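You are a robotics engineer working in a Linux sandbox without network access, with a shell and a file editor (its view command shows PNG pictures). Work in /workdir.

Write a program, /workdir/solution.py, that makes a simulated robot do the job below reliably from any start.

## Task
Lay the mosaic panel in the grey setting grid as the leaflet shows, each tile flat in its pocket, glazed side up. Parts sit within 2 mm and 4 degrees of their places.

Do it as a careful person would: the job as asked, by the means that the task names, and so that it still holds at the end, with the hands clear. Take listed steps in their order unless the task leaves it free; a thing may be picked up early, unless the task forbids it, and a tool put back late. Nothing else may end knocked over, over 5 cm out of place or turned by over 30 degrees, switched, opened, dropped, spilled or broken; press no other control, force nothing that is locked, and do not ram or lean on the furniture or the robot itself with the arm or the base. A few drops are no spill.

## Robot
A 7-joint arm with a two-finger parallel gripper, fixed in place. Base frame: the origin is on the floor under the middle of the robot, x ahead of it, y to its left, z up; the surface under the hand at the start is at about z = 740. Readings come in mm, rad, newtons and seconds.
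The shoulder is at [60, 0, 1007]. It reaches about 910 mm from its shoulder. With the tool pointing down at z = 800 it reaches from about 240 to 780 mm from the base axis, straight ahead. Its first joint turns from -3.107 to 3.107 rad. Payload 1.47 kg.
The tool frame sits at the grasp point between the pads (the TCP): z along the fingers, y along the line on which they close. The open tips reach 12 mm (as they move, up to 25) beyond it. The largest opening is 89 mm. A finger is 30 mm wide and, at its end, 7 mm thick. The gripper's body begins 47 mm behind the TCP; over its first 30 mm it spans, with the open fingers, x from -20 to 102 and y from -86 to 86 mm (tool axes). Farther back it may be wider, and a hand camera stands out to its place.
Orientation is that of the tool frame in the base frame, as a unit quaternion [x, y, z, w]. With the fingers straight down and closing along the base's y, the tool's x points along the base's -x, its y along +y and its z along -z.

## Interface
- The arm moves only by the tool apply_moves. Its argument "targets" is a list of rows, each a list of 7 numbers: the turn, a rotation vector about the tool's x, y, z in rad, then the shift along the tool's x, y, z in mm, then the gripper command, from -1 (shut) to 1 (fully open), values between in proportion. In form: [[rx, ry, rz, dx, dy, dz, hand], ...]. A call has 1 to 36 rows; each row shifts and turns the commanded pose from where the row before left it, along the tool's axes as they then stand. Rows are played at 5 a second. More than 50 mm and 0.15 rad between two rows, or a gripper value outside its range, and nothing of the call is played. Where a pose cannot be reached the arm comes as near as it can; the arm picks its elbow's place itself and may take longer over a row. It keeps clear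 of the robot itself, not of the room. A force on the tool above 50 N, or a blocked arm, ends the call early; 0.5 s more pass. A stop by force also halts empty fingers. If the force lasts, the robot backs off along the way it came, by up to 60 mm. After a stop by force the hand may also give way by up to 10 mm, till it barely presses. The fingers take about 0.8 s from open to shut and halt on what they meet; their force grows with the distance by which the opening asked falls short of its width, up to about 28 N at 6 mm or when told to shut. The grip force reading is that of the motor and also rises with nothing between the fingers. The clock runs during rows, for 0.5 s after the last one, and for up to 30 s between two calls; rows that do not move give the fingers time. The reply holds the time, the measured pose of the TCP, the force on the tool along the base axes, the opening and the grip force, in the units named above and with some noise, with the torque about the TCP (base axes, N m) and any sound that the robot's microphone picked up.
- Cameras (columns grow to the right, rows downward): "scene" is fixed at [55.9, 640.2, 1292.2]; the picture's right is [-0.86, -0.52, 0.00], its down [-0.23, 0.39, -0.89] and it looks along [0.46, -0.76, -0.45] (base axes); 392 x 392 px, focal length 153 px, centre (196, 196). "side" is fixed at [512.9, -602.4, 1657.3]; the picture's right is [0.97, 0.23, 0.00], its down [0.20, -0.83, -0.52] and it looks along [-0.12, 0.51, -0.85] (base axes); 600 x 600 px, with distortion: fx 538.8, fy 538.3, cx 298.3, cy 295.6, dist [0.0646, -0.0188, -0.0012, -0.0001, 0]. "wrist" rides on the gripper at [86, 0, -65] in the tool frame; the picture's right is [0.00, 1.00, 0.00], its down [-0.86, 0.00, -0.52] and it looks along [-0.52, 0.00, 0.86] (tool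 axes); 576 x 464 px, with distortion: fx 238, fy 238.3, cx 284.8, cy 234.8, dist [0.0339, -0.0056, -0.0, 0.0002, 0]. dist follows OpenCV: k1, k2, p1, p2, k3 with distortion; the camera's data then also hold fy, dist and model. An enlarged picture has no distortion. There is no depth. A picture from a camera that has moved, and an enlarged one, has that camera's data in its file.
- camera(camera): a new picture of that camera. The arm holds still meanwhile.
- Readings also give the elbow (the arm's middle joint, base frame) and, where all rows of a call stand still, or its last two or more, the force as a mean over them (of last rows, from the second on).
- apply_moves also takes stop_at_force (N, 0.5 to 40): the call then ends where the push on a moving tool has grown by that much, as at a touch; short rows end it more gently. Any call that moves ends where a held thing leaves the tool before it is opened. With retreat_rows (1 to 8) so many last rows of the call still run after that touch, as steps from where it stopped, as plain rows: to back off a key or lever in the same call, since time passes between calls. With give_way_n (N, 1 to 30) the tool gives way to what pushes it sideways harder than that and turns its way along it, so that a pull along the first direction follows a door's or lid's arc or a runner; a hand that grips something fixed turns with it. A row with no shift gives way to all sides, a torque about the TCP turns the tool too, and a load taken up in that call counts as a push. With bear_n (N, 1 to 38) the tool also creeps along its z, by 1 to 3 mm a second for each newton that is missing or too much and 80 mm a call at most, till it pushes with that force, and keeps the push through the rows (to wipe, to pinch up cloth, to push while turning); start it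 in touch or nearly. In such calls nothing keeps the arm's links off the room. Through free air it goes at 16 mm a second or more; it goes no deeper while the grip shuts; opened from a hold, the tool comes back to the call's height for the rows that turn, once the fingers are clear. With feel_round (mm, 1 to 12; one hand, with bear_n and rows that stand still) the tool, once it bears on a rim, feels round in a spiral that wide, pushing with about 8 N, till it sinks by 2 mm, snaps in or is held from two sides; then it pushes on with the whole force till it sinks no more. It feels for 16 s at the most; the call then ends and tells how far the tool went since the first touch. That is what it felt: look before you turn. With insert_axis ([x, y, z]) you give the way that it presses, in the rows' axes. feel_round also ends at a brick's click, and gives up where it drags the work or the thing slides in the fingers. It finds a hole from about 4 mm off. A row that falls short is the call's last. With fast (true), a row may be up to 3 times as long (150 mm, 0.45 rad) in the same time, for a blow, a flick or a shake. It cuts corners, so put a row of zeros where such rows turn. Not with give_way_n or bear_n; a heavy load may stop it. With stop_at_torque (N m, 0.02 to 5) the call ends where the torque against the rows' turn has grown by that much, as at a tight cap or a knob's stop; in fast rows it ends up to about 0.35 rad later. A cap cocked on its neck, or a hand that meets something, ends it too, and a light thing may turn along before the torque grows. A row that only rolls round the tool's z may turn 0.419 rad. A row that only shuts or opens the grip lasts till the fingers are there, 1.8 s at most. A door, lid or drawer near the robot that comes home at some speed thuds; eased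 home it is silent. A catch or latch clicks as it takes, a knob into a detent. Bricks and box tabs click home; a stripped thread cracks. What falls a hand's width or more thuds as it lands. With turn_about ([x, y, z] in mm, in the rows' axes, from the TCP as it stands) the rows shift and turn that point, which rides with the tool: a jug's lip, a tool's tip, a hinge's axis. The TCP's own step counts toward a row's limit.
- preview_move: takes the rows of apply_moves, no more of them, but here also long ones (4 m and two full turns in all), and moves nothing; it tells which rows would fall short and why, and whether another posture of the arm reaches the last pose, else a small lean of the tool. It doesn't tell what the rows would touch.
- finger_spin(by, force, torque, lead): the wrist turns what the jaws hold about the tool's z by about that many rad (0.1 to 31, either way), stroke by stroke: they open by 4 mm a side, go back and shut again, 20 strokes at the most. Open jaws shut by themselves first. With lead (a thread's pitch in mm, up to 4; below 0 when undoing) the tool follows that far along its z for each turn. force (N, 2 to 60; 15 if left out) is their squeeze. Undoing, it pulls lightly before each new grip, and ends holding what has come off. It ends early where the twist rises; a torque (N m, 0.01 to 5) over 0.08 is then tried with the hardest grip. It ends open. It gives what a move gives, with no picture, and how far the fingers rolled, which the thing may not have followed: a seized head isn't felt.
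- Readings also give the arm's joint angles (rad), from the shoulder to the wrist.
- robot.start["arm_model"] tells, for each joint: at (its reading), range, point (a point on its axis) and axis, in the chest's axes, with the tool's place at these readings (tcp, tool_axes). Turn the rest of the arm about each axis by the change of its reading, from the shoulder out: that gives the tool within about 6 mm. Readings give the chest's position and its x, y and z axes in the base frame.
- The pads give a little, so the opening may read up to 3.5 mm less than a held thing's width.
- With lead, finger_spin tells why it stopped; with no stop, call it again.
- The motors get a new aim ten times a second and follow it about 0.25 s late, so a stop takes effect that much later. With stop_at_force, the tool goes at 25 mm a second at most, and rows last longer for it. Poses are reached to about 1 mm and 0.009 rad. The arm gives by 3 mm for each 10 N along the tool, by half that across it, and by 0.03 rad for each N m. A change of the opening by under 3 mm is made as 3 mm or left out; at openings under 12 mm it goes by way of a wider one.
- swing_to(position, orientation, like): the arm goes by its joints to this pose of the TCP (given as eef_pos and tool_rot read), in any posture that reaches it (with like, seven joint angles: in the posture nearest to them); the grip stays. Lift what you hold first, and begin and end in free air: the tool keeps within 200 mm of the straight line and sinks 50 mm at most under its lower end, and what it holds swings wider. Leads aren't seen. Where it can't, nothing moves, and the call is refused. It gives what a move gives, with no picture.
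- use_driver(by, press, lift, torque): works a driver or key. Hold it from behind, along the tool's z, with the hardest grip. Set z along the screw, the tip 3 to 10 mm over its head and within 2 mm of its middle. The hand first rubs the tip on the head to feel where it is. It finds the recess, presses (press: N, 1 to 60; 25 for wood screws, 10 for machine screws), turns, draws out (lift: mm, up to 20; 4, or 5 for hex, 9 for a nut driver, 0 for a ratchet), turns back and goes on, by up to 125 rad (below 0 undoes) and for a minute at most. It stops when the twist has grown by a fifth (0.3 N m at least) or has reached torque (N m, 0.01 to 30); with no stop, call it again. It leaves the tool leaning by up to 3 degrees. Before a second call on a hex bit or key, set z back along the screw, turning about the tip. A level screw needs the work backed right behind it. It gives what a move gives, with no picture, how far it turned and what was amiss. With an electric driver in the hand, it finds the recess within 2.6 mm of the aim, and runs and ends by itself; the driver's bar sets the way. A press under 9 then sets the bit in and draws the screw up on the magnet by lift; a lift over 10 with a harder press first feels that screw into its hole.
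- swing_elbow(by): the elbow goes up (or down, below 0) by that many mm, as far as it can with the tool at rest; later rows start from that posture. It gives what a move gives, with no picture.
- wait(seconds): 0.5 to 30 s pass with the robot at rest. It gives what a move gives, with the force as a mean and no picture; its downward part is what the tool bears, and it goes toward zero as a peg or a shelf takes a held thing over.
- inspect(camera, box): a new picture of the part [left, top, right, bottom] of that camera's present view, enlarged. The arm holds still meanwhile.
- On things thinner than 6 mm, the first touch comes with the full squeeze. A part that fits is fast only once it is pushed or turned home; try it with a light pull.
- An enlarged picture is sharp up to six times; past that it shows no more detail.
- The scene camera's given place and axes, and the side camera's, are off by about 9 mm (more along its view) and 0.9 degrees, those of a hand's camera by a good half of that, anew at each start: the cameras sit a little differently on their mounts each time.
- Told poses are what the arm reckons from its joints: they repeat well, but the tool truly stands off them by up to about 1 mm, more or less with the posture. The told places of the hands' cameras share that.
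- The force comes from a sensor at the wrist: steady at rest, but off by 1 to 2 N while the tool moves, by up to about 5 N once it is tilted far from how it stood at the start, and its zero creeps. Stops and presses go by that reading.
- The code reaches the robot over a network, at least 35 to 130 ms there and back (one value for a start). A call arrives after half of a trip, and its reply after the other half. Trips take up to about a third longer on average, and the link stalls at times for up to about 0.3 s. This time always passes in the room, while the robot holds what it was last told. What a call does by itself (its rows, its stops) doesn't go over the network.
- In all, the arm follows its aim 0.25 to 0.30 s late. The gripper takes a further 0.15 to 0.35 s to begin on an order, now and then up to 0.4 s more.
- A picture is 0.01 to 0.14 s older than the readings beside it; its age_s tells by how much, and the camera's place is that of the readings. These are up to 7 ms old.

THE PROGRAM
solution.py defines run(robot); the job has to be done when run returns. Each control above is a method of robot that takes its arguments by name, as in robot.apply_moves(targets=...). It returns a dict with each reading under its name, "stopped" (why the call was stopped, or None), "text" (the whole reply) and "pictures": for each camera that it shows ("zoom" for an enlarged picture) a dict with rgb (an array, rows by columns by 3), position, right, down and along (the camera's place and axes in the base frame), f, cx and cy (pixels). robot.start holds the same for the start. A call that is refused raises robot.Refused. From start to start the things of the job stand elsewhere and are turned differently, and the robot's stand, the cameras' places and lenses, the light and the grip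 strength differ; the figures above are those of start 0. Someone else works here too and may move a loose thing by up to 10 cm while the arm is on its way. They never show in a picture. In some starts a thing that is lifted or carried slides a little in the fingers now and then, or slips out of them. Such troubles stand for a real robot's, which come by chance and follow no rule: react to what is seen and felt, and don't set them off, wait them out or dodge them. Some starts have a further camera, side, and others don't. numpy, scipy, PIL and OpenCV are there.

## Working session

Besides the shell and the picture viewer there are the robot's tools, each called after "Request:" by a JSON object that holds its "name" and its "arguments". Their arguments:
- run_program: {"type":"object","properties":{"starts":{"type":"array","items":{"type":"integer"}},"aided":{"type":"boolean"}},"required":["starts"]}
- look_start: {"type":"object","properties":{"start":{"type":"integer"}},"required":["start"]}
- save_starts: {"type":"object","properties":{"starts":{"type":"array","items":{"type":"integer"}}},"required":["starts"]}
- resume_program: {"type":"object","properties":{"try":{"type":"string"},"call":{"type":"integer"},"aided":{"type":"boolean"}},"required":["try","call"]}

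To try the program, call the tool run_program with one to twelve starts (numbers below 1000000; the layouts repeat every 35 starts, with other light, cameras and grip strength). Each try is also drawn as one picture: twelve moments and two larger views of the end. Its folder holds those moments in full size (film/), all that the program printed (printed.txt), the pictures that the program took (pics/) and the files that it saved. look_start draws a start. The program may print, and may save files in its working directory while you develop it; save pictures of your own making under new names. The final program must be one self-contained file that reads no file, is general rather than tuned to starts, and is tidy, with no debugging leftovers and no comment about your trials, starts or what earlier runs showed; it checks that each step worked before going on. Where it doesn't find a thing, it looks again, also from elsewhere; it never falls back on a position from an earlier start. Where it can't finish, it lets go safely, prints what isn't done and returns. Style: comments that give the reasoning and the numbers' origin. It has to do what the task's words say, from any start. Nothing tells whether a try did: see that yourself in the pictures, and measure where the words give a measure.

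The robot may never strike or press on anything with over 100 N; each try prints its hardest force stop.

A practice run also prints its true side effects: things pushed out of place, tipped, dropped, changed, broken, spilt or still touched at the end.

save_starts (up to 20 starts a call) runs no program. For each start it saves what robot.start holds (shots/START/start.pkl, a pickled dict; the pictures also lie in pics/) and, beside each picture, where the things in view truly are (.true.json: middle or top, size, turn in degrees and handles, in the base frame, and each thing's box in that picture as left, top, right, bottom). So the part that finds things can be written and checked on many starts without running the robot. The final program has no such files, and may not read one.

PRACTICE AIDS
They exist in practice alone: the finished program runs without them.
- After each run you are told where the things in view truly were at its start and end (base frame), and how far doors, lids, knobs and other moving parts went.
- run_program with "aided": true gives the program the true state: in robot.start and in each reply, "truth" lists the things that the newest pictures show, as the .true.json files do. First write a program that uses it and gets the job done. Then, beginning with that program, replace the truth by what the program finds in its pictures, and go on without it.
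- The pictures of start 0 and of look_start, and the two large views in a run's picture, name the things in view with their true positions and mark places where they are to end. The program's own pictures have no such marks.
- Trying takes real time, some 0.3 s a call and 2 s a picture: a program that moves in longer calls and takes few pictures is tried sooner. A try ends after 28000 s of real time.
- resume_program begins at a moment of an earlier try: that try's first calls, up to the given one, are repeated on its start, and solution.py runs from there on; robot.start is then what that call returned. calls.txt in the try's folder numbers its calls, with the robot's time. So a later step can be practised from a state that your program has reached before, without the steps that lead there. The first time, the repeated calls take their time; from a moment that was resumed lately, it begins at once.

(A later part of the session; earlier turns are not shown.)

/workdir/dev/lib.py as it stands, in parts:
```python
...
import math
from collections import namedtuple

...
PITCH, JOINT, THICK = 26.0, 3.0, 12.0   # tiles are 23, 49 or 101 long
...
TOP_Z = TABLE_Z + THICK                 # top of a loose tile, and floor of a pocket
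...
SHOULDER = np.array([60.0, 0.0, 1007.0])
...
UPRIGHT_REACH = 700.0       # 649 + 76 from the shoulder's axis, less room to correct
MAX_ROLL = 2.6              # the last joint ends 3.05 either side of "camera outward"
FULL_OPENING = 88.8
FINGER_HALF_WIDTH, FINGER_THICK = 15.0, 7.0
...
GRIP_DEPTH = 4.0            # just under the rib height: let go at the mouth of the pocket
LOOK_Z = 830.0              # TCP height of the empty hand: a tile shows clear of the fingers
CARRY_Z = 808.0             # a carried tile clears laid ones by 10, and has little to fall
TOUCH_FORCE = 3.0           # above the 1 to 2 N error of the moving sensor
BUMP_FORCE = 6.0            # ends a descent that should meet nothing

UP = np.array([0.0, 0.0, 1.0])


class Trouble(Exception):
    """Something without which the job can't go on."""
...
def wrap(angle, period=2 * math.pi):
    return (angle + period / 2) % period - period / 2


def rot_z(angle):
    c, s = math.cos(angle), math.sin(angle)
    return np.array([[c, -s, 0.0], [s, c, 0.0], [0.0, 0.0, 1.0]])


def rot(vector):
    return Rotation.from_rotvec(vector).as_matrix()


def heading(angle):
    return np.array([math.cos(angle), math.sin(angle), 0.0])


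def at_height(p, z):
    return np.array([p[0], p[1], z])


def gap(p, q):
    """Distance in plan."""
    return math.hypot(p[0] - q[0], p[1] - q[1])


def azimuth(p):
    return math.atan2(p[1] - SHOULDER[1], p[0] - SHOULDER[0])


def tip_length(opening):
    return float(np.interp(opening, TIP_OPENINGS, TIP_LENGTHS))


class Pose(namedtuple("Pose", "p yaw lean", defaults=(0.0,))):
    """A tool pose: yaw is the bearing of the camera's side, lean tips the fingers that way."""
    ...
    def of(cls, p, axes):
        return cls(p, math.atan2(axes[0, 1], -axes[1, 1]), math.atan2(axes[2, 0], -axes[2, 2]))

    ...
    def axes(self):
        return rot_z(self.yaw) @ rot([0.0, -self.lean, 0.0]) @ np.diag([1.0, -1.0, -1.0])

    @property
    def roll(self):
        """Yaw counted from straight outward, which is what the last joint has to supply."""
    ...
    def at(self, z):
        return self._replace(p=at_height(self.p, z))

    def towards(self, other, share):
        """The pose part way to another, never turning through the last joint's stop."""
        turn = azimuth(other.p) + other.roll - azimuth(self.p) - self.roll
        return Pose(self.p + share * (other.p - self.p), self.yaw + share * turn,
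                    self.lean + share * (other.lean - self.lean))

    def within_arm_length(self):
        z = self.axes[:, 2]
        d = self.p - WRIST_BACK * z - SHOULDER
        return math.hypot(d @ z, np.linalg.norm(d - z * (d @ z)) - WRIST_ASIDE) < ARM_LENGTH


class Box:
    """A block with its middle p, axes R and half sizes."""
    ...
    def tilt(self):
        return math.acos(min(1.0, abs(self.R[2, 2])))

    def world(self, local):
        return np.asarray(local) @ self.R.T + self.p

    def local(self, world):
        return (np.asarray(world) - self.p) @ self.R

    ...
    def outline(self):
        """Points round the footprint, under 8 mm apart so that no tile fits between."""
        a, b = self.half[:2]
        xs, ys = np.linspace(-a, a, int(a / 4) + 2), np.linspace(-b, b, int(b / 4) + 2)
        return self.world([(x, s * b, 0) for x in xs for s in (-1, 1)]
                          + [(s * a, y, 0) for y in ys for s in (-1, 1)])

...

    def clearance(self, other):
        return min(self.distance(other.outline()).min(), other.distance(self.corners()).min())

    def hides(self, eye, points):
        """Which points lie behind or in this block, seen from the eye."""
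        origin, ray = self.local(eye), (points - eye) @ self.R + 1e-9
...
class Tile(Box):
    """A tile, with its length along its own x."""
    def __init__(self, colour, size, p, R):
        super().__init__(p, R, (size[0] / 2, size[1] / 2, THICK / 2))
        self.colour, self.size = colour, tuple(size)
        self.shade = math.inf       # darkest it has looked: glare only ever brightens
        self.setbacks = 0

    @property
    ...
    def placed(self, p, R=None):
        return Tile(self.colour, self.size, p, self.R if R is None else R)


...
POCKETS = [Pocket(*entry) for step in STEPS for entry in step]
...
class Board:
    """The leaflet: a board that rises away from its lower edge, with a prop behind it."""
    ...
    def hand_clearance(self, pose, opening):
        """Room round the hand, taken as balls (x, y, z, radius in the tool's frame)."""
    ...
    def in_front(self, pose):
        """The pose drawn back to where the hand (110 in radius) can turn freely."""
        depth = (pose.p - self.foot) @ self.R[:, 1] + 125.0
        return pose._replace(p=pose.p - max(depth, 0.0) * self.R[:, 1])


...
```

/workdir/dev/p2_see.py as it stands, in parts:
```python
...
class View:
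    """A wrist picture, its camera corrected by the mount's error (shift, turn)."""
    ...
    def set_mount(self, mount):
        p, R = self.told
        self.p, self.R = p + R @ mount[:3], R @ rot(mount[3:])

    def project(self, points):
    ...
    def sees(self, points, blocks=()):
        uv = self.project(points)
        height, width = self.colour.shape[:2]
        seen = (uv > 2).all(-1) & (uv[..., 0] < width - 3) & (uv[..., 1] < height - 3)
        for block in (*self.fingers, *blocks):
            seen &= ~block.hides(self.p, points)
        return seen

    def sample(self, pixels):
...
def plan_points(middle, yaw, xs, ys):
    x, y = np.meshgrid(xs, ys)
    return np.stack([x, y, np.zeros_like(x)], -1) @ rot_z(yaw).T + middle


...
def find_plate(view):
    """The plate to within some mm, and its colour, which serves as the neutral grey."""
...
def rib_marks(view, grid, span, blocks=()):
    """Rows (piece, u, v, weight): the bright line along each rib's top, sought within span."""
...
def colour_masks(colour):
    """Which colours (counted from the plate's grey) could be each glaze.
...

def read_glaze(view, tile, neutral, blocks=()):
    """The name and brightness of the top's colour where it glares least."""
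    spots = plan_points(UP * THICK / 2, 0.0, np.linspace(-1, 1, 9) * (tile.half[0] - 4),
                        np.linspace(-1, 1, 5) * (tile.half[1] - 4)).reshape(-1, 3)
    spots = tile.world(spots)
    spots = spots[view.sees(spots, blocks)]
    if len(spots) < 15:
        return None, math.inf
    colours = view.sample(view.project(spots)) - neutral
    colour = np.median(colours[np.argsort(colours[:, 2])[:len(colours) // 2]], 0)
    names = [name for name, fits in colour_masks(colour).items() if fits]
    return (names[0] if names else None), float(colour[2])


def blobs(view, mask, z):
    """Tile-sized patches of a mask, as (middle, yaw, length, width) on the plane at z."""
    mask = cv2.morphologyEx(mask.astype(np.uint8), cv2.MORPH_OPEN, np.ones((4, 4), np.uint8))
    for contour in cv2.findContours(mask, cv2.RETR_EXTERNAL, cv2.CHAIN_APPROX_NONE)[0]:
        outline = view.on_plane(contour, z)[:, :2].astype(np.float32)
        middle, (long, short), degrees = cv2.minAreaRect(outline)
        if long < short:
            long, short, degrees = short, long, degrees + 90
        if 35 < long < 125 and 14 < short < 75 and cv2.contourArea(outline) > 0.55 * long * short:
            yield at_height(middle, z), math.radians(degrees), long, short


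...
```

View /workdir/dev/a.png

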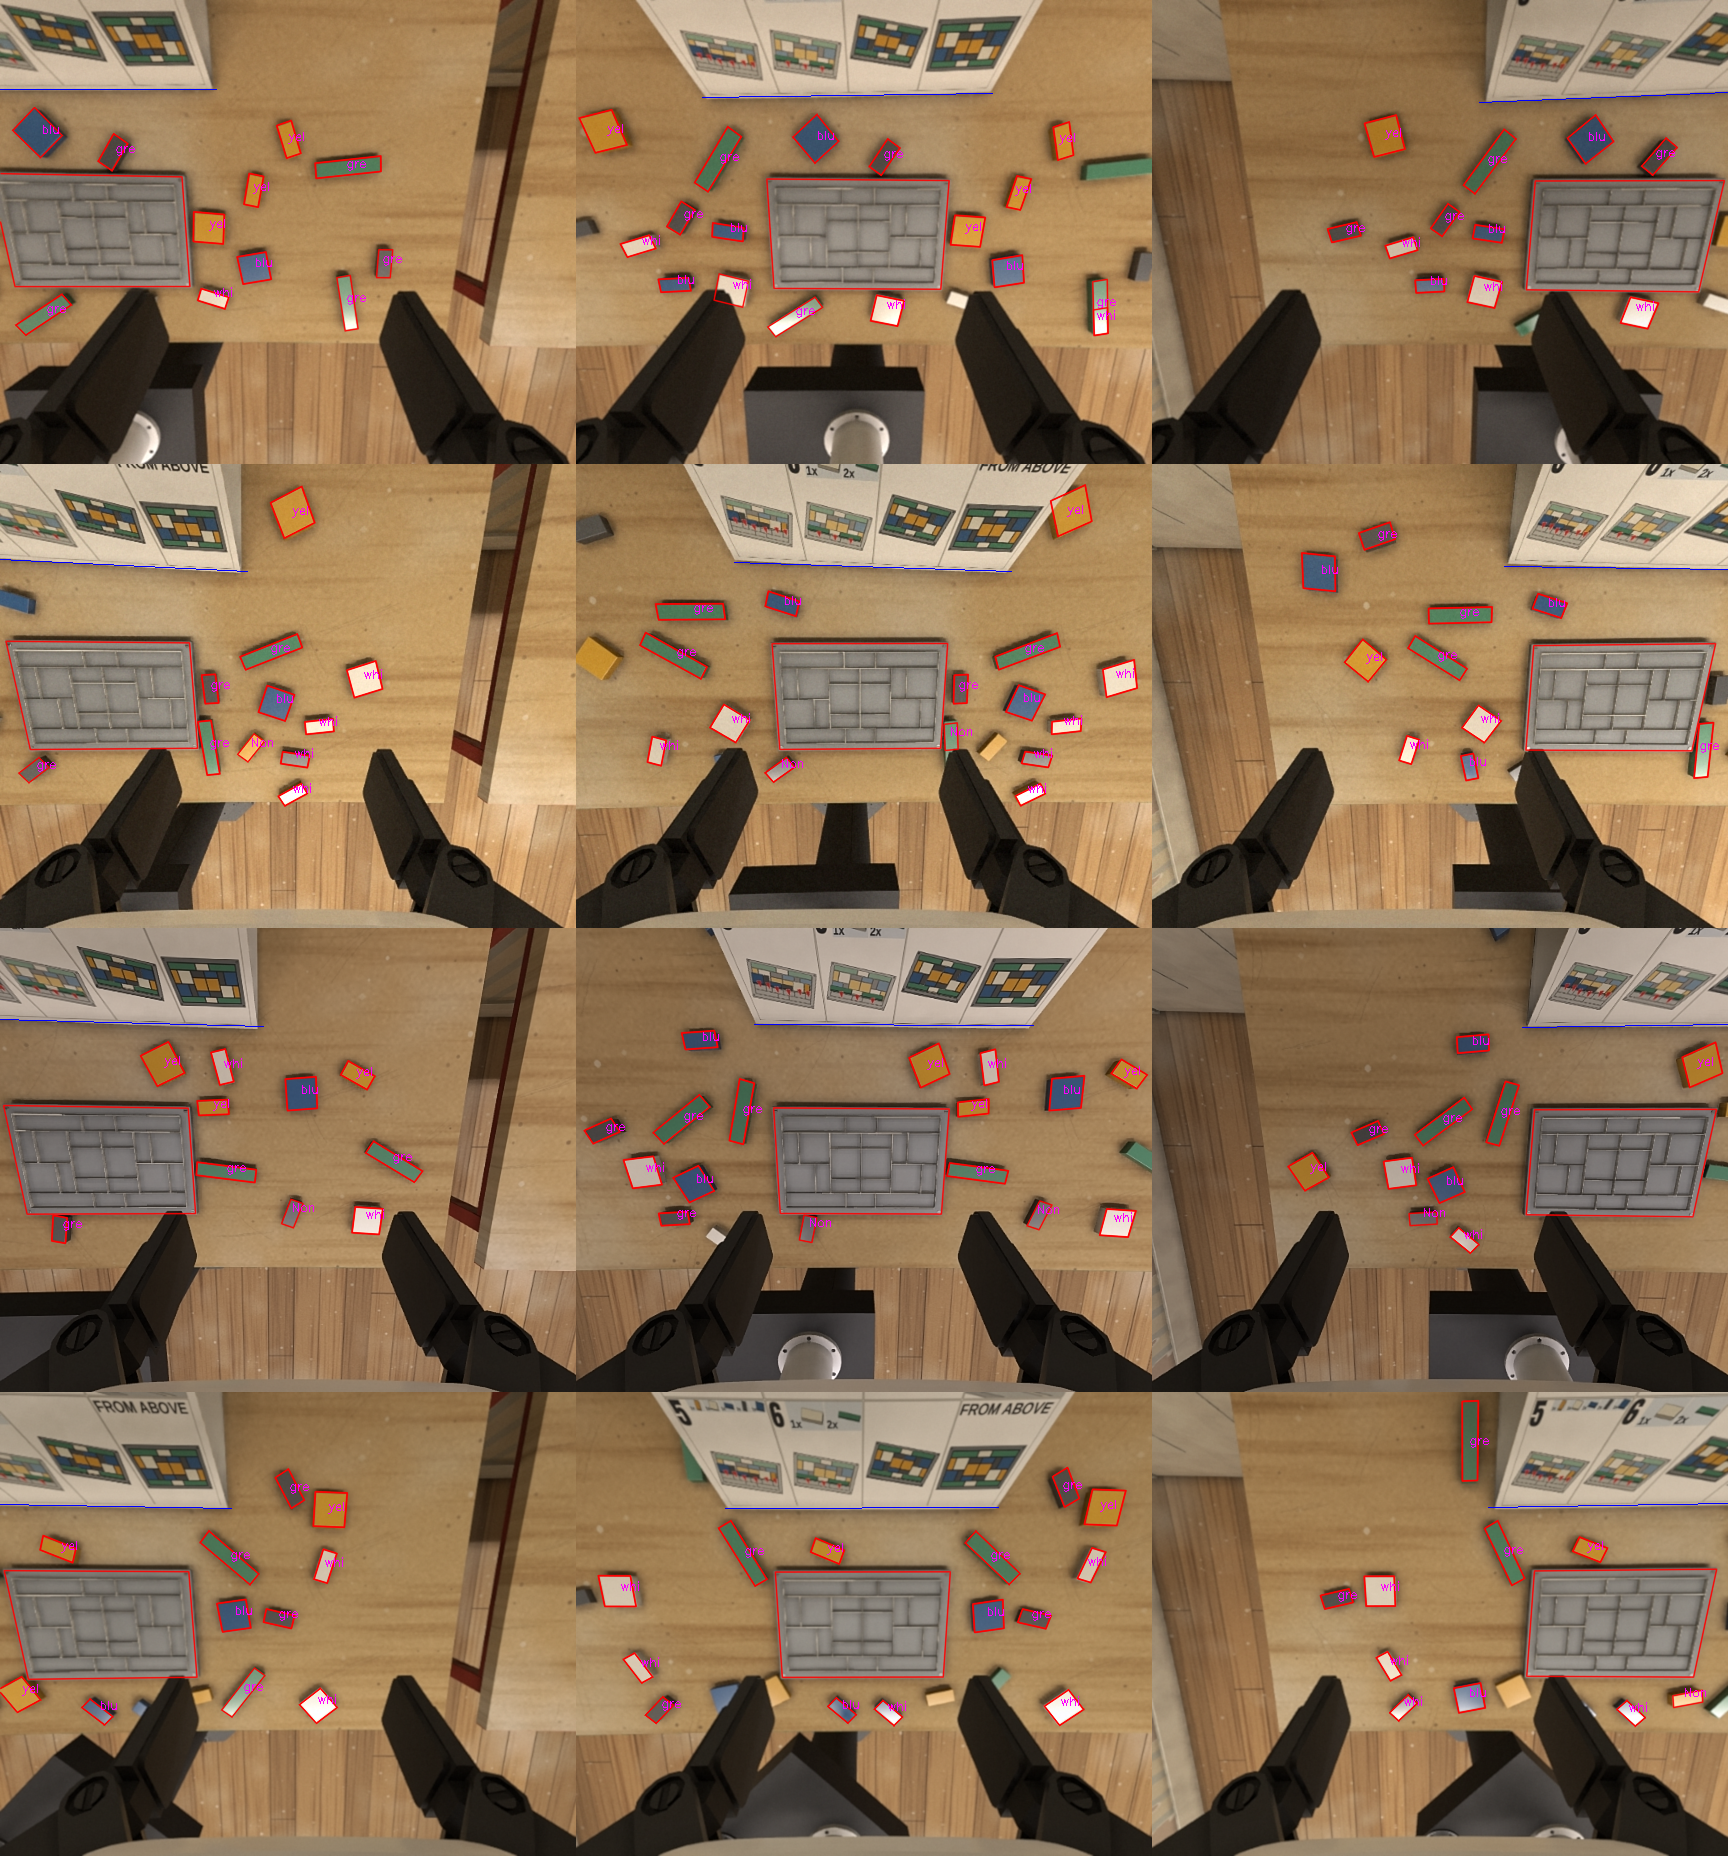

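```bash
cd /workdir && python3 - <<'EOF'
s=open('dev/p1_base.py').read()
s=s.replace('''    def clearance(self, other):
        return min(self.distance(other.outline()).min(), other.distance(self.corners()).min())
''','''    def clearance(self, other):
        """Room between two footprints; below 0 where they overlap."""
        return min(self.distance(other.outline()).min(), other.distance(self.corners()).min(),
                   other.distance(self.p))
''')
open('dev/p1_base.py','w').write(s)
EOF
cat > dev/p3_arm.py <<'EOF'


# ------------------------------------------------------------------ moving the arm

def plan_error(points, wanted):
    return float(np.linalg.norm((points - wanted)[:, :2], axis=1).max())


class Arm:
    """Moves the tool through poses and keeps the newest readings."""

    def __init__(self, robot):
        self.robot, self.mount = robot, np.zeros(6)
        self.note(robot.start)
        self.opening = self.width       # as last asked for

    def note(self, reply, goal=None):
        self.p = np.array(reply["eef_pos"], float)
        self.R = Rotation.from_quat(reply["tool_rot"]).as_matrix()
        self.pose = Pose.of(self.p, self.R)
        self.width, self.stopped = reply["width"], reply.get("stopped")
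        self.arrived = goal is not None and not self.stopped and np.linalg.norm(self.p - goal.p) < 4
        # Rows count from the commanded pose, round which the true one scatters by about
        # 0.6 mm: trusting a reading by a third follows drift without chasing the scatter.
        self.aim = self.p, self.R
        if self.arrived:
            turn = Rotation.from_matrix(self.R @ goal.axes.T).as_rotvec()
            self.aim = goal.p + (self.p - goal.p) / 3, rot(turn / 3) @ goal.axes

    def grip(self):
        return float(np.clip(2 * self.opening / FULL_OPENING - 1, -1, 1))

    def rows(self, way, stride):
        p, R = self.aim
        rows = []
        for pose in Pose.of(p, R).through(way, stride):
            turn = Rotation.from_matrix(R.T @ pose.axes).as_rotvec()
            rows.append([*map(float, turn), *map(float, R.T @ (pose.p - p)), self.grip()])
            p, R = pose.p, pose.axes
        return rows

    def go(self, *way, stride=40.0, **options):
        """Straight lines through the poses; tells whether the last was reached."""
        poses = Pose.of(*self.aim).through(way, stride)
        for first in range(0, len(poses), 36):
            part = poses[first:first + 36]
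            self.note(self.robot.apply_moves(targets=self.rows(part, 49.0), **options), part[-1])
            if self.stopped:
                break
        return self.arrived

    def can_go(self, *way):
        return not self.robot.preview_move(targets=self.rows(way, 49.0)[:36]).get("would fall short")

    def swing(self, pose):
        """By the joints, into the elbow-up posture that has the last joint mid-range."""
        try:
            reply = self.robot.swing_to(
                position=[float(v) for v in pose.p],
                orientation=[float(v) for v in Rotation.from_matrix(pose.axes).as_quat()],
                like=[azimuth(pose.p), -0.2, 0.0, 1.7, 0.0, 1.3, -pose.roll])
        except self.robot.Refused:
            return False
        self.note(reply, pose)
        return self.arrived

    def settle(self, pose, points):
        """Lands on a pose again and again, till these points of the tool are within 0.5 mm.

        The motors ignore corrections under a millimetre, so each landing starts with a hop.
        """
        for attempt in range(10):
            error = plan_error(points @ self.R.T + self.p, points @ pose.axes.T + pose.p)
            if max(error, 0.7 * abs(self.p[2] - pose.p[2])) < 0.5 + 0.04 * attempt:
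                return True
            hop = pose.at(pose.p[2] + 3)
            if not self.go(hop, hop, pose):
                break
        return False

    def open_to(self, opening):
        self.opening = opening
        self.note(self.robot.apply_moves(targets=[[0.0] * 6 + [self.grip()]]), Pose.of(*self.aim))

    def touch(self, pose, height):
        """Lowers the shut fingers by way of a pose until they meet a top at about this height.

        Gives the height of their lowest edge then, or None if they met nothing.
        """
        drop = -pose.fingertip()[2] + pose.p[2]
        if not self.go(pose.at(height + drop + 8), stride=5.0, stop_at_force=BUMP_FORCE):
            return None
        self.go(pose.at(height + drop - 6), stride=0.8, stop_at_force=TOUCH_FORCE)
        return self.p[2] - drop if self.stopped else None

    def rub(self, *way):
        """Draws the fingers along a top, bearing on it with 5 N."""
        down = [float(v) for v in self.R.T @ -UP]
        self.go(*(pose.at(self.aim[0][2]) for pose in way), stride=6.0, bear_n=5, insert_axis=down)

    def fingers(self):
        """The fingers as blocks that thicken toward the hand, for what they hide in a picture."""
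        tip, inner = tip_length(self.width), self.width / 2
        return [Box(self.p + self.R @ (0, side * (inner + thick / 2 - 0.5), tip - start - length / 2), self.R,
                    (FINGER_HALF_WIDTH + 1, thick / 2, length / 2 + 0.5))
                for side in (-1, 1) for start, length, thick in ((0, 13, 9), (13, 35, 18), (48, 40, 40))]

    def look(self, box=None):
        """A wrist picture, or an enlarged part of one."""
        if box is None:
            picture = self.robot.camera(camera="wrist")["pictures"]["wrist"]
        else:
            picture = self.robot.inspect(camera="wrist", box=list(box))["pictures"]["zoom"]
        return View(picture, self.mount, self.fingers())
EOF
cat > dev/p4_job.py <<'EOF'


# ------------------------------------------------------------------ the job

# A way to take a tile: the pose with the tips GRIP_DEPTH down its sides, the tile's extent
# along the tool's x and between the fingers, and how far these stand open beforehand.
Grasp = namedtuple("Grasp", "pose along across opening")

# Parts of the wrist picture that hold the ribs in view, a held tile, and a tile just let go.
RIB_BOX, HELD_BOX, LAID_BOX = (170, 90, 400, 275), (150, 120, 420, 360), (150, 90, 420, 330)

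HIGH_Z = 1060.0     # the whole hand passes over the leaflet's top at 1008
# Where the table is surveyed from, as (right, ahead of the grid, turn, lean).  The first
# three look away from the robot, where the glaze glares least; the rest see past the
# leaflet's ends and from other sides.
LOOKOUTS = ((-260, -110, 0.0, 0.7), (0, -60, 0.0, 0.55), (260, -110, 0.0, 0.7),
            (380, 90, 0.0, 0.6), (330, -60, -1.4, 0.4), (0, -60, -1.4, 0.4),
            (0, -60, 1.4, 0.4), (-330, -60, 1.4, 0.4), (-380, 90, 0.0, 0.6))


class Job:
    def __init__(self, robot):
        self.arm = Arm(robot)
        self.grid = self.board = self.neutral = None
        self.loose = []         # tiles on the table
        self.laid = {}          # pocket: its tile as last seen
        self.table = []         # points known to lie on the table

    # -------------------------------------------------------------- getting about

    def room(self, poses, opening):
        """The hand's least distance from the leaflet, or -1 where the arm is too short."""
        if not all(pose.within_arm_length() for pose in poses):
            return -1.0
        if self.board is None:
            return math.inf
        return min(self.board.hand_clearance(pose, opening) for pose in poses)

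    def travel(self, goal, opening=None, stride=40.0):
        """Through free air to a pose, if need be by way of the space in front of the leaflet."""
        arm, start = self.arm, self.arm.pose
        opening = arm.opening if opening is None else opening
        ways = [[goal]]
        if self.board is not None:
            leave, enter = self.board.in_front(start), self.board.in_front(goal)
            ways += [[leave, goal], [enter, goal], [leave, enter, goal],
                     [leave, leave.drawn_in(), enter.drawn_in(), enter, goal]]
        widest = max(opening, arm.opening)
        wanted = min(15.0, self.room([start, goal], widest) - 2)
        for way in ways:
            if self.room(start.through(way, 15.0), widest) >= max(wanted, 0) and arm.can_go(*way):
                arm.opening = opening
                return arm.go(*way, stride=stride)
        return False

    def rise(self, z=LOOK_Z):
        return self.arm.go(self.arm.pose.at(max(z, self.arm.p[2])))

    def over_grid(self, right, ahead, z, turn=0.0, lean=0.0):
        """A pose above the grid; with no turn the camera is on the far side."""
        return Pose(at_height(self.grid.world((right, ahead, 0)), z), self.grid.yaw + math.pi / 2 + turn, lean)

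    # -------------------------------------------------------------- learning the table

    def find_grid(self):
        arm = self.arm
        self.rise(HIGH_Z + 70)
        # The work is somewhere ahead, and on the side where the hand starts.
        bearing = azimuth(arm.p) / 2
        for swing in (0.0, 0.5, -0.5, 1.0, -1.0, 1.6, -1.6):
            if arm.swing(Pose(at_height(SHOULDER + 480 * heading(bearing + swing), HIGH_Z + 70),
                              bearing + swing, 0.35)):
                found = find_plate(arm.look())
                if found:
                    self.grid, self.neutral = found
                    return
        raise Trouble("the setting grid wasn't found")

    def find_leaflet(self):
        views = []
        for right in (0, -200, 200):
            if self.travel(self.over_grid(right, 0, HIGH_Z, lean=0.4)):
                views.append(self.arm.look())
                self.board = find_board(views, self.grid, self.neutral)
                if self.board:
                    return views
        raise Trouble("the leaflet wasn't found, so the hand can't be kept clear of it")

    def calibrate_camera(self):
        """Turning the hand parts the mount's shift from the grid's place; height shows its tilt."""
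        for shift in (0, 26, -26):
            views = []
            for turn, height, ahead in ((0, 100, -20), (1.57, 100, -20), (1.57, 50, -40),
                                        (-1.57, 50, 30), (-1.57, 100, -20)):
                if self.travel(self.over_grid(shift, ahead, TOP_Z + height, turn), FULL_OPENING):
                    views.append(self.arm.look(RIB_BOX))
            found = calibrate(views, self.grid) if len(views) > 3 else None
            if found:
                self.arm.mount, self.grid = found
                return
        raise Trouble("the grid's ribs weren't made out")

    def observe(self):
        """Takes a picture and brings the list of loose tiles up to date with it."""
        view = self.arm.look()
        found = find_tiles(view, self.grid, self.board, self.neutral)
        for new in found:
            covered = [tile for tile in self.loose if tile.clearance(new) < -4]
            same = [tile for tile in covered if tile.size == new.size and gap(tile.p, new.p) < 12]
            if same:
                same[0].p, same[0].R = new.p, new.R
                if new.shade < same[0].shade:
                    same[0].colour, same[0].shade = new.colour, new.shade
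                new = same[0]
            self.loose = [tile for tile in self.loose if tile not in covered] + [new]
            new.seen_in = view
            self.table += list(new.corners()[:, :2])
        self.loose = [tile for tile in self.loose
                      if tile.seen_in is view or not looks_bare(view, tile, self.neutral)]
        return view

    def lacking(self):
        """Kinds of tile of which fewer are known than there are pockets left for."""
        wanted = Counter(pocket.kind for pocket in POCKETS if pocket not in self.laid)
        return wanted - Counter(tile.kind for tile in self.loose)

    def survey(self, least=1):
        for number, (right, ahead, turn, lean) in enumerate(LOOKOUTS):
            if number >= least and not self.lacking():
                return
            if self.travel(self.over_grid(right, ahead, HIGH_Z, turn, lean), FULL_OPENING):
                self.observe()

    # -------------------------------------------------------------- taking a tile

    def plan_grasp(self, tile, others, spare=0.0):
        """The best grasp with room for the fingers and the hand, and so much to spare."""
        near = [box for box in (self.grid, *others) if box.distance(tile.p) < 90]
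        options = []
        for quarter in range(4):
            along, across = tile.size[::-1] if quarter % 2 else tile.size
            yaw = tile.yaw + quarter * math.pi / 2
            # Off the middle, the pads must still span the tile's centre of weight.
            for shift, margin in itertools.product((0, 6, -6, 11, -11), (6.0, 4.0, 2.5)):
                pose = Pose(at_height(tile.p + shift * heading(yaw), TOP_Z - GRIP_DEPTH + tip_length(across)), yaw)
                cost = 6 - margin + abs(shift) / 4 + abs(pose.roll) + 2 * (across > along)
                options.append((cost, Grasp(pose, along, across, across + 2 * margin)))
        for _, grasp in sorted(options, key=lambda option: option[0]):
            pose = grasp.pose
            if grasp.opening > FULL_OPENING or abs(pose.roll) > MAX_ROLL:
                continue
            if not NEAREST_REACH + spare < gap(pose.p, SHOULDER) < UPRIGHT_REACH - 3 * spare:
                continue
            jaws = Box(pose.p, rot_z(pose.yaw), (FINGER_HALF_WIDTH, grasp.opening / 2 + FINGER_THICK, 0))
            # 2 mm cover the errors of the picture and of the arm.
            if (all(jaws.clearance(box) > 2 + spare for box in near)
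                    and self.room([pose, pose.at(LOOK_Z)], grasp.opening) > 10 + 2 * spare):
                return grasp
        return None

    def others(self, tile):
        return [other for other in self.loose if other is not tile]

    def plan_slide(self, tile):
        """Poses of the shut fingers that slide the tile to the nearest place where it can be taken."""
        others = self.others(tile)
        table = cv2.convexHull(np.array(self.table, np.float32))
        places = []
        for bearing in np.arange(24) * math.pi / 12:
            cost = 0.0
            for distance in range(8, 280, 8):
                moved = tile.placed(tile.p + distance * heading(bearing))
                if (self.grid.clearance(moved) < min(3.0, self.grid.clearance(tile) - 0.5)
                        or self.board.distance(moved.outline()).min() < min(
                            10.0, self.board.distance(tile.outline()).min() - 0.5)
                        or cv2.pointPolygonTest(table, tuple(map(float, moved.p[:2])), True) < 3):
                    break
                # Other tiles would only be pushed along, but might jam against the plate.
                cost += 8 + 100 * sum(other.clearance(moved) < 2 for other in others if gap(other.p, moved.p) < 110)
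                if self.plan_grasp(moved, others, spare=5.0):
                    places.append((cost, moved.p))
                    break
        for _, place in sorted(places, key=lambda entry: entry[0]):
            # Leaning outward gains reach; the least lean still lifts all but one edge over the ribs.
            for lean, roll in itertools.product((0.25, 0.6, 0.8, 0.9, -0.25), (0, 0.4, -0.4, 0.8, -0.8, 1.5, -1.5)):
                start, end = (Pose.touching(at_height(p, TOP_Z), azimuth(tile.p) + roll, lean)
                              for p in (tile.p, place))
                way = [start, end, end.at(LOOK_Z)]
                if (min(gap(start.p, SHOULDER), gap(end.p, SHOULDER)) > NEAREST_REACH + 120 * max(lean, 0)
                        and self.room(start.at(LOOK_Z).through(way, 30.0), 0.0) > 10):
                    return start, end
        return None

    def slide(self, tile):
        """Slides a tile clear: the rubber pads drag on it harder than the table does."""
        plan = self.plan_slide(tile)
        if plan is None or not self.travel(plan[0].at(LOOK_Z), 0.0):
            return False
        was = tile.p
        self.observe()
        if tile not in self.loose or gap(tile.p, was) > 3:
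            return True
        start, end = plan
        touched = self.arm.touch(start, TOP_Z) is not None
        if touched:
            self.arm.rub(end)
            tile.p = tile.p + at_height(self.arm.p - start.p, 0)
        self.rise()
        self.observe()
        return touched

    def pick(self, tile, grasp):
        """Looks at the tile from close by and lifts it; gives it as held, in the tool's frame."""
        arm = self.arm
        if not self.travel(grasp.pose.at(LOOK_Z), grasp.opening):
            return None
        view, first = self.observe(), grasp
        grasp = tile in self.loose and tile.seen_in is view and self.plan_grasp(tile, self.others(tile))
        if not grasp:
            return None
        if gap(grasp.pose.p, first.pose.p) > 15 or abs(wrap(grasp.pose.yaw - first.pose.yaw)) > 0.3:
            if not self.travel(grasp.pose.at(LOOK_Z), grasp.opening):
                return None
        arm.opening = grasp.opening
        if (arm.go(grasp.pose.at(grasp.pose.p[2] + 14), stride=15.0)
                and arm.go(grasp.pose, stride=3.0, stop_at_force=BUMP_FORCE)):
            arm.settle(grasp.pose, np.zeros((1, 3)))
            arm.open_to(0.0)
            middle = (tile.p - arm.p) @ arm.R * (1, 0, 1)       # the pads centre it
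            if self.holds(grasp.across) and arm.go(arm.pose.at(CARRY_Z), stride=15.0) and self.holds(grasp.across):
                self.loose.remove(tile)
                return Tile(tile.colour, (grasp.along, grasp.across), middle, HAND_DOWN)
            arm.open_to(grasp.opening)
        self.rise()
        return None

    def holds(self, width):
        return width - 3.5 < self.arm.width < width + 1.5       # the pads give by up to 3.5

    # -------------------------------------------------------------- laying a tile

    def laid_tiles(self, but=None):
        return [tile for pocket, tile in self.laid.items() if pocket is not but]

    def release_pose(self, held, target):
        """The pose that has the held tile level over its pocket, as low as the fingertips allow."""
        poses = []
        for quarter in range(4):
            if held.size == (target.size[::-1] if quarter % 2 else target.size):
                level = Pose.of(target.p, rot_z(target.yaw + quarter * math.pi / 2) @ held.R.T)
                pose = level._replace(p=target.p - level.axes @ held.p)
                # The tips stay 0.7 over the laid tiles, the tile 1 over the pocket's floor.
                tips = pose.fingertip(held.size[1])[2]
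                poses.append(pose.at(pose.p[2] + max(target.p[2] + THICK / 2 + 0.7 - tips, 1.0)))
        poses = [pose for pose in poses if abs(pose.roll) < MAX_ROLL]
        return min(poses, key=lambda pose: abs(pose.roll - self.arm.pose.roll)
                   + 10 * (self.room([pose, pose.at(LOOK_Z)], held.size[1] + 5) < 10))

    def place(self, pocket, held):
        """Carries the tile to its pocket and lets it go there; False if it was lost on the way."""
        arm, target = self.arm, pocket.tile(self.grid)
        pose = self.release_pose(held, target)
        if not self.travel(pose.at(CARRY_Z), stride=30.0) or not self.holds(held.size[1]):
            return False
        arm.go(pose.at(pose.p[2] + 8), stride=10.0)
        for attempt in range(6):
            if not self.holds(held.size[1]):
                return False
            view = arm.look(HELD_BOX)
            # The pads fix all but a slide along and down them and a tilt between them.
            tile, share = fit_tile([view], held.placed(arm.p + arm.R @ held.p, arm.R @ held.R),
                                   {0: (8, 0.5), 2: (3, 0.5), 4: (0.15, 0.015)}, (4, 0.3, 1.0, 0.01, 0.04, 0.01))
            held = held.placed((tile.p - arm.p) @ arm.R, arm.R.T @ tile.R)
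            target = pocket.tile(refit_grid(view, self.grid, [tile, *self.laid_tiles()]))
            pose = self.release_pose(held, target)
            corners = held.corners()
            error = plan_error(tile.corners(), corners @ pose.axes.T + pose.p)
            if error < 0.6 + 0.08 * attempt and abs(arm.p[2] - pose.p[2]) < 1.0:
                break
            if arm.p[2] > pose.p[2] + 4:
                arm.go(pose.at(pose.p[2] + 3), pose, stride=2.0, stop_at_force=BUMP_FORCE)
            arm.settle(pose, corners)
        arm.open_to(held.size[1] + 5)
        self.rise(LOOK_Z - 5)
        return True

    def inspect(self, pocket, views):
        """The tile in or on this pocket as the views show it, and whether it is seated."""
        target = pocket.tile(self.grid)
        tile, share = fit_tile(views, target, {0: (3, 0.5), 1: (3, 0.5), 5: (0.06, 0.02)},
                               (2, 2, 1.5, 0.05, 0.05, 0.03), self.laid_tiles(but=pocket), sunk=True)
        return tile, share > 0.7 and np.abs(target.local(tile.p)).max() < 1.5 and tile.tilt < 0.04

    def lay(self, pocket):
        for attempt in range(10):
            tiles = [tile for tile in self.loose if tile.kind == pocket.kind]
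            if not tiles:
                self.survey()
                continue
            # A tile that can be taken as it lies goes first: that makes room for the others.
            grasps = {tile: self.plan_grasp(tile, self.others(tile)) for tile in tiles}
            tile = min(tiles, key=lambda t: (t.setbacks + 1.5 * (grasps[t] is None), gap(t.p, self.arm.p)))
            tile.setbacks += 1
            if grasps[tile] is None:
                if self.slide(tile):
                    tile.setbacks -= 0.9
                continue
            held = self.pick(tile, grasps[tile])
            if held is None:
                continue
            if not self.place(pocket, held):
                self.rise()
                self.arm.open_to(FULL_OPENING)
                self.observe()
                continue
            tile, seated = self.inspect(pocket, [self.arm.look(LAID_BOX)])
            self.laid[pocket] = pocket.tile(self.grid)
            return

    def work(self):
        self.find_grid()
        views = self.find_leaflet()
        self.calibrate_camera()
        for view in views:
            view.set_mount(self.arm.mount)
        self.board = find_board(views, self.grid, self.neutral) or self.board
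        self.table += list(self.grid.corners()[:, :2]) + list(self.board.corners()[:, :2])
        self.survey(least=3)
        for pocket in POCKETS:
            self.lay(pocket)
        self.travel(self.over_grid(0, -40, 900, lean=0.3), FULL_OPENING)
        self.arm.look((120, 60, 450, 320))


def run(robot):
    job = Job(robot)
    try:
        job.work()
    except Trouble as trouble:
        print("Stopped:", trouble)
    for pocket in POCKETS:
        if pocket not in job.laid:
            print("Not done:", pocket)
EOF
python3 - <<'EOF'
s=open('/workdir/dev/p1_base.py').read()
s=s.replace("from collections import namedtuple","from collections import Counter, namedtuple")
s=s.replace("""MAX_ROLL = 2.6 ""","""NEAREST_REACH = 190.0       # the tool points down from 240 off the base's axis
MAX_ROLL = 2.6 """)
s=s.replace("""UP = np.array([0.0, 0.0, 1.0])
""","""UP = np.array([0.0, 0.0, 1.0])
HAND_DOWN = np.diag([1.0, -1.0, -1.0])  # the tool's axes, fingers down and camera ahead
""")
s=s.replace("@ np.diag([1.0, -1.0, -1.0])\n\n    @property\n    def roll","@ HAND_DOWN\n\n    @property\n    def roll")
a=s.index("    def towards(self"); b=s.index("    def within_arm_length")
s=s[:a]+'''    def drawn_in(self):
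        """Upright, and near enough to the robot to turn any way."""
        reach = np.clip(gap(self.p, SHOULDER), 300.0, 560.0)
        return Pose(at_height(SHOULDER + reach * heading(azimuth(self.p)), self.p[2]), self.yaw)

    def through(self, way, stride):
        """Poses along straight lines through the way's, never turning through the last joint's stop."""
        poses, last = [], self
        for goal in way:
            turn = azimuth(goal.p) + goal.roll - azimuth(last.p) - last.roll
            count = max(1, math.ceil(np.linalg.norm(goal.p - last.p) / stride),
                        math.ceil(math.hypot(turn, goal.lean - last.lean) / 0.13))    # rows turn 0.15 at most
            poses += [Pose(last.p + share * (goal.p - last.p), last.yaw + share * turn,
                           last.lean + share * (goal.lean - last.lean))
                      for share in np.arange(1, count + 1) / count]
            last = goal
        return poses

    def fingertip(self, opening=0.0):
        """The middle of the fingers' lowest edge."""
        edge = -FINGER_HALF_WIDTH * np.sign(self.lean)
        return self.p + self.axes @ (edge, 0.0, tip_length(opening))

    @classmethod
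    def touching(cls, point, yaw, lean):
        """The pose that has the shut fingers' lowest edge on a point."""
        return cls(point - cls(np.zeros(3), yaw, lean).fingertip(), yaw, lean)

'''+s[b:]
s=s.replace("        self.setbacks = 0\n","        self.seen_in = None         # the newest view that showed it\n        self.setbacks = 0\n")
open('/workdir/dev/p1_base.py','w').write(s)
s=open('/workdir/dev/p2_see.py').read()
a=s.index("def read_glaze"); b=s.index("def blobs")
s=s[:a]+'''def top_colours(view, tile, neutral, blocks=()):
    """Colours of the visible ones of 45 spots on the tile's top."""
    spots = plan_points(UP * THICK / 2, 0.0, np.linspace(-1, 1, 9) * (tile.half[0] - 4),
                        np.linspace(-1, 1, 5) * (tile.half[1] - 4)).reshape(-1, 3)
    spots = tile.world(spots)
    spots = spots[view.sees(spots, blocks)]
    return view.sample(view.project(spots)) - neutral if len(spots) >= 15 else None


def read_glaze(view, tile, neutral, blocks=()):
    """The name and brightness of the top's colour where it glares least."""
    colours = top_colours(view, tile, neutral, blocks)
    if colours is None:
        return None, math.inf
    colour = np.median(colours[np.argsort(colours[:, 2])[:len(colours) // 2]], 0)
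    names = [name for name, fits in colour_masks(colour).items() if fits]
    return (names[0] if names else None), float(colour[2])


def is_wood(colour):
    red, blue, light = np.moveaxis(colour, -1, 0)
    return (red > 0.08) & (blue > -0.5) & (blue < -0.19) & (light < 0.35)


def looks_bare(view, tile, neutral):
    """Whether the view shows the table's wood where the tile was."""
    colours = top_colours(view, tile, neutral)
    return colours is not None and is_wood(colours).mean() > 0.6


'''+s[b:]
open('/workdir/dev/p2_see.py','w').write(s)
EOF
cat > dev/p9_dev.py <<'EOF'


# ================= development logging (not part of the final program)
import time as _time
_log = open("log.txt", "w")
_state = {"pic": 0, "t": 0.0, "n": 0}
def _f(x):
    if isinstance(x, Pose): return "P(%.1f %.1f %.1f y%.3f l%.3f)" % (*x.p, x.yaw, x.lean)
    if isinstance(x, Tile): return "T(%s %.0fx%.0f %.1f %.1f %.1f y%.3f t%.3f)" % (x.colour, *x.size, *x.p, x.yaw, x.tilt)
    if isinstance(x, Box): return "B(%.2f %.2f %.2f y%.4f)" % (*x.p, x.yaw)
    if isinstance(x, Grasp): return "G(%s %.0f/%.0f open %.0f)" % (_f(x.pose), x.along, x.across, x.opening)
    if isinstance(x, Board): return "Board(%.0f %.0f y%.3f)" % (*x.foot[:2], math.atan2(x.R[1, 0], x.R[0, 0]))
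    if isinstance(x, View): return "V%d" % x.number
    if isinstance(x, np.ndarray): return "[" + " ".join("%.2f" % v for v in x.ravel()[:9]) + "]"
    if isinstance(x, (list, tuple)): return "(" + ", ".join(_f(v) for v in x) + ")"
    if isinstance(x, float): return "%.2f" % x
    return str(x)
_depth = [0]
def log(*a):
    _log.write("%6.1f #%d " % (_state["t"], _state["n"]) + " " * _depth[0] + " ".join(_f(x) for x in a) + "\n"); _log.flush()
def _trace(cls, name, before=True):
    f = getattr(cls, name)
    def g(self, *a, **k):
        if before: log(">", name, *a)
        _depth[0] += 1
        try: r = f(self, *a, **k)
        finally: _depth[0] -= 1
        log("<", name, *(() if before else a), "=", r); return r
    setattr(cls, name, g)
for _n in ("lay", "pick", "place", "slide", "survey", "nudge", "recover", "check_panel", "seat", "lift_out", "put_aside", "find_stray"):
    if hasattr(Job, _n): _trace(Job, _n)
for _n in ("plan_slide", "inspect"):
    if hasattr(Job, _n): _trace(Job, _n, False)
_trace(Arm, "touch", False)
_note = Arm.note
def _note2(self, reply, goal=None):
    _note(self, reply, goal); _state["t"] = reply["t"]
    log(". at", self.pose, "err", (self.p - goal.p) if goal else "", "w", self.width, "F", np.array(reply["ft_force"]), "elb %.0f" % reply["elbow"][2],
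        "q7 %.2f" % reply["joint angles"][6], "" if self.arrived else "NOT-ARRIVED", "STOP " + str(self.stopped) if self.stopped else "")
Arm.note = _note2
_travel = Job.travel
def _travel2(self, goal, *a, **k):
    r = _travel(self, goal, *a, **k)
    if not r: log("TRAVEL-FAILED", goal)
    return r
Job.travel = _travel2
_can = Arm.can_go
def _can2(self, *way):
    r = _can(self, *way)
    if not r: log("CANNOT", way)
    return r
Arm.can_go = _can2
_vi = View.__init__
def _vi2(self, picture, *a):
    _vi(self, picture, *a); _state["pic"] += 1; self.number = _state["pic"]; self.rgb = np.asarray(picture["rgb"]); log("picture", self)
View.__init__ = _vi2
def _draw(im, v, t, col=(255, 0, 0), edges=((1, 3), (3, 7), (7, 5), (5, 1))):
    c = np.clip(v.project(t.corners()), -3000, 3000)
    for i, j in edges: cv2.line(im, tuple((c[i] * 16).astype(int)), tuple((c[j] * 16).astype(int)), col, 1, cv2.LINE_AA, 4)
def _save(v, im, tag):
    cv2.putText(im, "V%d %s" % (v.number, tag), (4, 16), 0, 0.5, (255, 0, 255), 1)
    cv2.imwrite("ov_%03d_%s.jpg" % (v.number, tag), im[:, :, ::-1])
_inside = [False]
_ft = find_tiles
def find_tiles(view, *a):
    _inside[0] = True; r = _ft(view, *a); _inside[0] = False
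    im = view.rgb.copy()
    for t in r:
        _draw(im, view, t); cv2.putText(im, str(t.colour)[:5], tuple(view.project(t.p).astype(int)), 0, 0.4, (255, 0, 255))
    _save(view, im, "find"); log("tiles", view, len(r), [t for t in r if gap(t.p, view.p) < 130]); return r
_fit = fit_tile
def fit_tile(views, guess, *a, **k):
    t, share = _fit(views, guess, *a, **k)
    if not _inside[0]:
        log("fit", views, t, "share", share, "d", guess.local(t.p), "r", Rotation.from_matrix(guess.R.T @ t.R).as_rotvec() * 100)
        for v in views:
            im = getattr(v, "im", v.rgb.copy()); v.im = im; _draw(im, v, t); _save(v, im, "fit")
    return t, share
_rg = refit_grid
def refit_grid(view, grid, blocks):
    g = _rg(view, grid, blocks); here = at_height(view.p, grid.p[2])
    log("refit", len(rib_marks(view, grid, 1.6, blocks)), g.world(grid.local(here)) - here, "yaw %.1f" % (1e3 * (g.yaw - grid.yaw))); return g
_cal = calibrate
def calibrate(views, grid):
    r = _cal(views, grid); log("calibrate", r and (r[0] * [1, 1, 1, 1e3, 1e3, 1e3], r[1])); return r
_fb = find_board
def find_board(*a):
    r = _fb(*a); log("board", r); return r
_sv = Job.survey
def _sv2(self, *a, **k):
    _sv(self, *a, **k); log("SURVEYED", len(self.loose), "lacking", dict(self.lacking()), self.loose)
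Job.survey = _sv2
class _Counting:
    def __init__(self, robot): self._r = robot
    def __getattr__(self, name):
        f = getattr(self._r, name)
        if name in ("start", "Refused"): return f
        def g(**k):
            _state["n"] += 1; return f(**k)
        return g
_run = run
def run(robot):
    t0 = _time.time(); _run(_Counting(robot)); log("END real %.0f s" % (_time.time() - t0))
EOF
cat > dev/build.sh <<'EOF'
#!/bin/sh
cd /workdir
cat dev/p1_base.py dev/p2_see.py dev/p3_arm.py dev/p4_job.py > dev/lib.py
if [ "$1" = final ]; then cp dev/lib.py solution.py; else cat dev/lib.py dev/p9_dev.py $1 > solution.py; fi
python3 -m py_compile solution.py && wc -l dev/lib.py
EOF
chmod +x dev/build.sh; dev/build.sh; python3 -m pyflakes dev/lib.py 2>&1 | head
```

```text
1188 dev/lib.py
python3.13: No module named pyflakes
```

Request:
{"name": "run_program", "arguments": {"starts": [0]}}

```text
start 0: the program ran to its end; ended at 1260 s after 1487 calls; force stops 1, the hardest at 56 N; side effects: none; picture: runs/009_start0/film.png
truly, at the start (base frame, mm): green border strip middle [573.0, -402.0, 746.0], turned -84.0 degrees; white half tile middle [352.0, -181.0, 746.0], turned -108.0 degrees; green border strip middle [321.0, 109.0, 746.0], turned 123.0 degrees; yellow half tile middle [613.0, -310.0, 746.0], turned -162.0 degrees; white square tile middle [369.0, 215.0, 746.0], turned 77.0 degrees; grey half tile middle [417.0, -473.0, 746.0], turned 0.0 degrees; blue half tile middle [380.0, 309.0, 746.0], turned 93.0 degrees; grey half tile middle [590.0, -41.0, 746.0], turned -35.0 degrees; blue square tile middle [407.0, -253.0, 746.0], turned 10.0 degrees; yellow square tile middle [475.0, -180.0, 746.0], turned -94.0 degrees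; yellow square tile middle [620.0, 376.0, 746.0], turned 104.0 degrees; blue square tile middle [616.0, 65.0, 746.0], turned -49.0 degrees; grey half tile middle [493.0, 284.0, 746.0], turned -34.0 degrees; blue half tile middle [471.0, 212.0, 746.0], turned 81.0 degrees; grey half tile middle [472.0, 449.0, 746.0], turned -77.0 degrees; white square tile middle [334.0, -52.0, 746.0], turned -102.0 degrees
truly, at the end (base frame, mm): green border strip middle [400.0, 78.0, 758.0], turned -90.0 degrees; white half tile middle [375.0, -45.0, 759.0], turned -82.0 degrees; green border strip middle [413.0, -69.0, 762.0], turned 86.0 degrees; yellow half tile middle [517.0, -16.0, 762.0], turned -167.0 degrees; white square tile middle [486.0, 164.0, 753.0], turned 90.0 degrees; grey half tile middle [511.0, 20.0, 770.0], turned 109.0 degrees; blue half tile middle [451.0, 88.0, 761.0], turned 94.0 degrees; grey half tile middle [571.0, 12.0, 754.0], turned -1.0 degrees; blue square tile middle [426.0, 165.0, 753.0], turned 7.0 degrees; yellow square tile middle [475.0, -180.0, 746.0], turned -94.0 degrees; yellow square tile middle [620.0, 376.0, 746.0], turned 104.0 degrees; blue square tile middle [489.0, -104.0, 760.0], turned -89.0 degrees; grey half tile middle [522.0, 79.0, 770.0], turned -93.0 degrees; blue half tile middle [486.0, 80.0, 770.0], turned 93.0 degrees; grey half tile middle [472.0, 449.0, 746.0], turned -77.0 degrees; white square tile middle [492.0, 78.0, 758.0], turned -90.0 degrees
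Not done: the yellow 49 x 23 tile at column 1, row 2
Not done: the blue 49 x 23 tile at column 6, row 2
Not done: the grey 49 x 23 tile at column 8, row 2
Not done: the yellow 49 x 49 tile at column 4, row 3
Not done: the yellow 49 x 49 tile at column 6, row 3
Not done: the grey 49 x 23 tile at column 3, row 4
Not done: the blue 49 x 23 tile at column 4, row 5
Not done: the grey 49 x 23 tile at column 6, row 5
Not done: the white 49 x 49 tile at column 8, row 4
Not done: the yellow 49 x 23 tile at column 10, row 4
Not done: the white 49 x 23 tile at column 5, row 6
```

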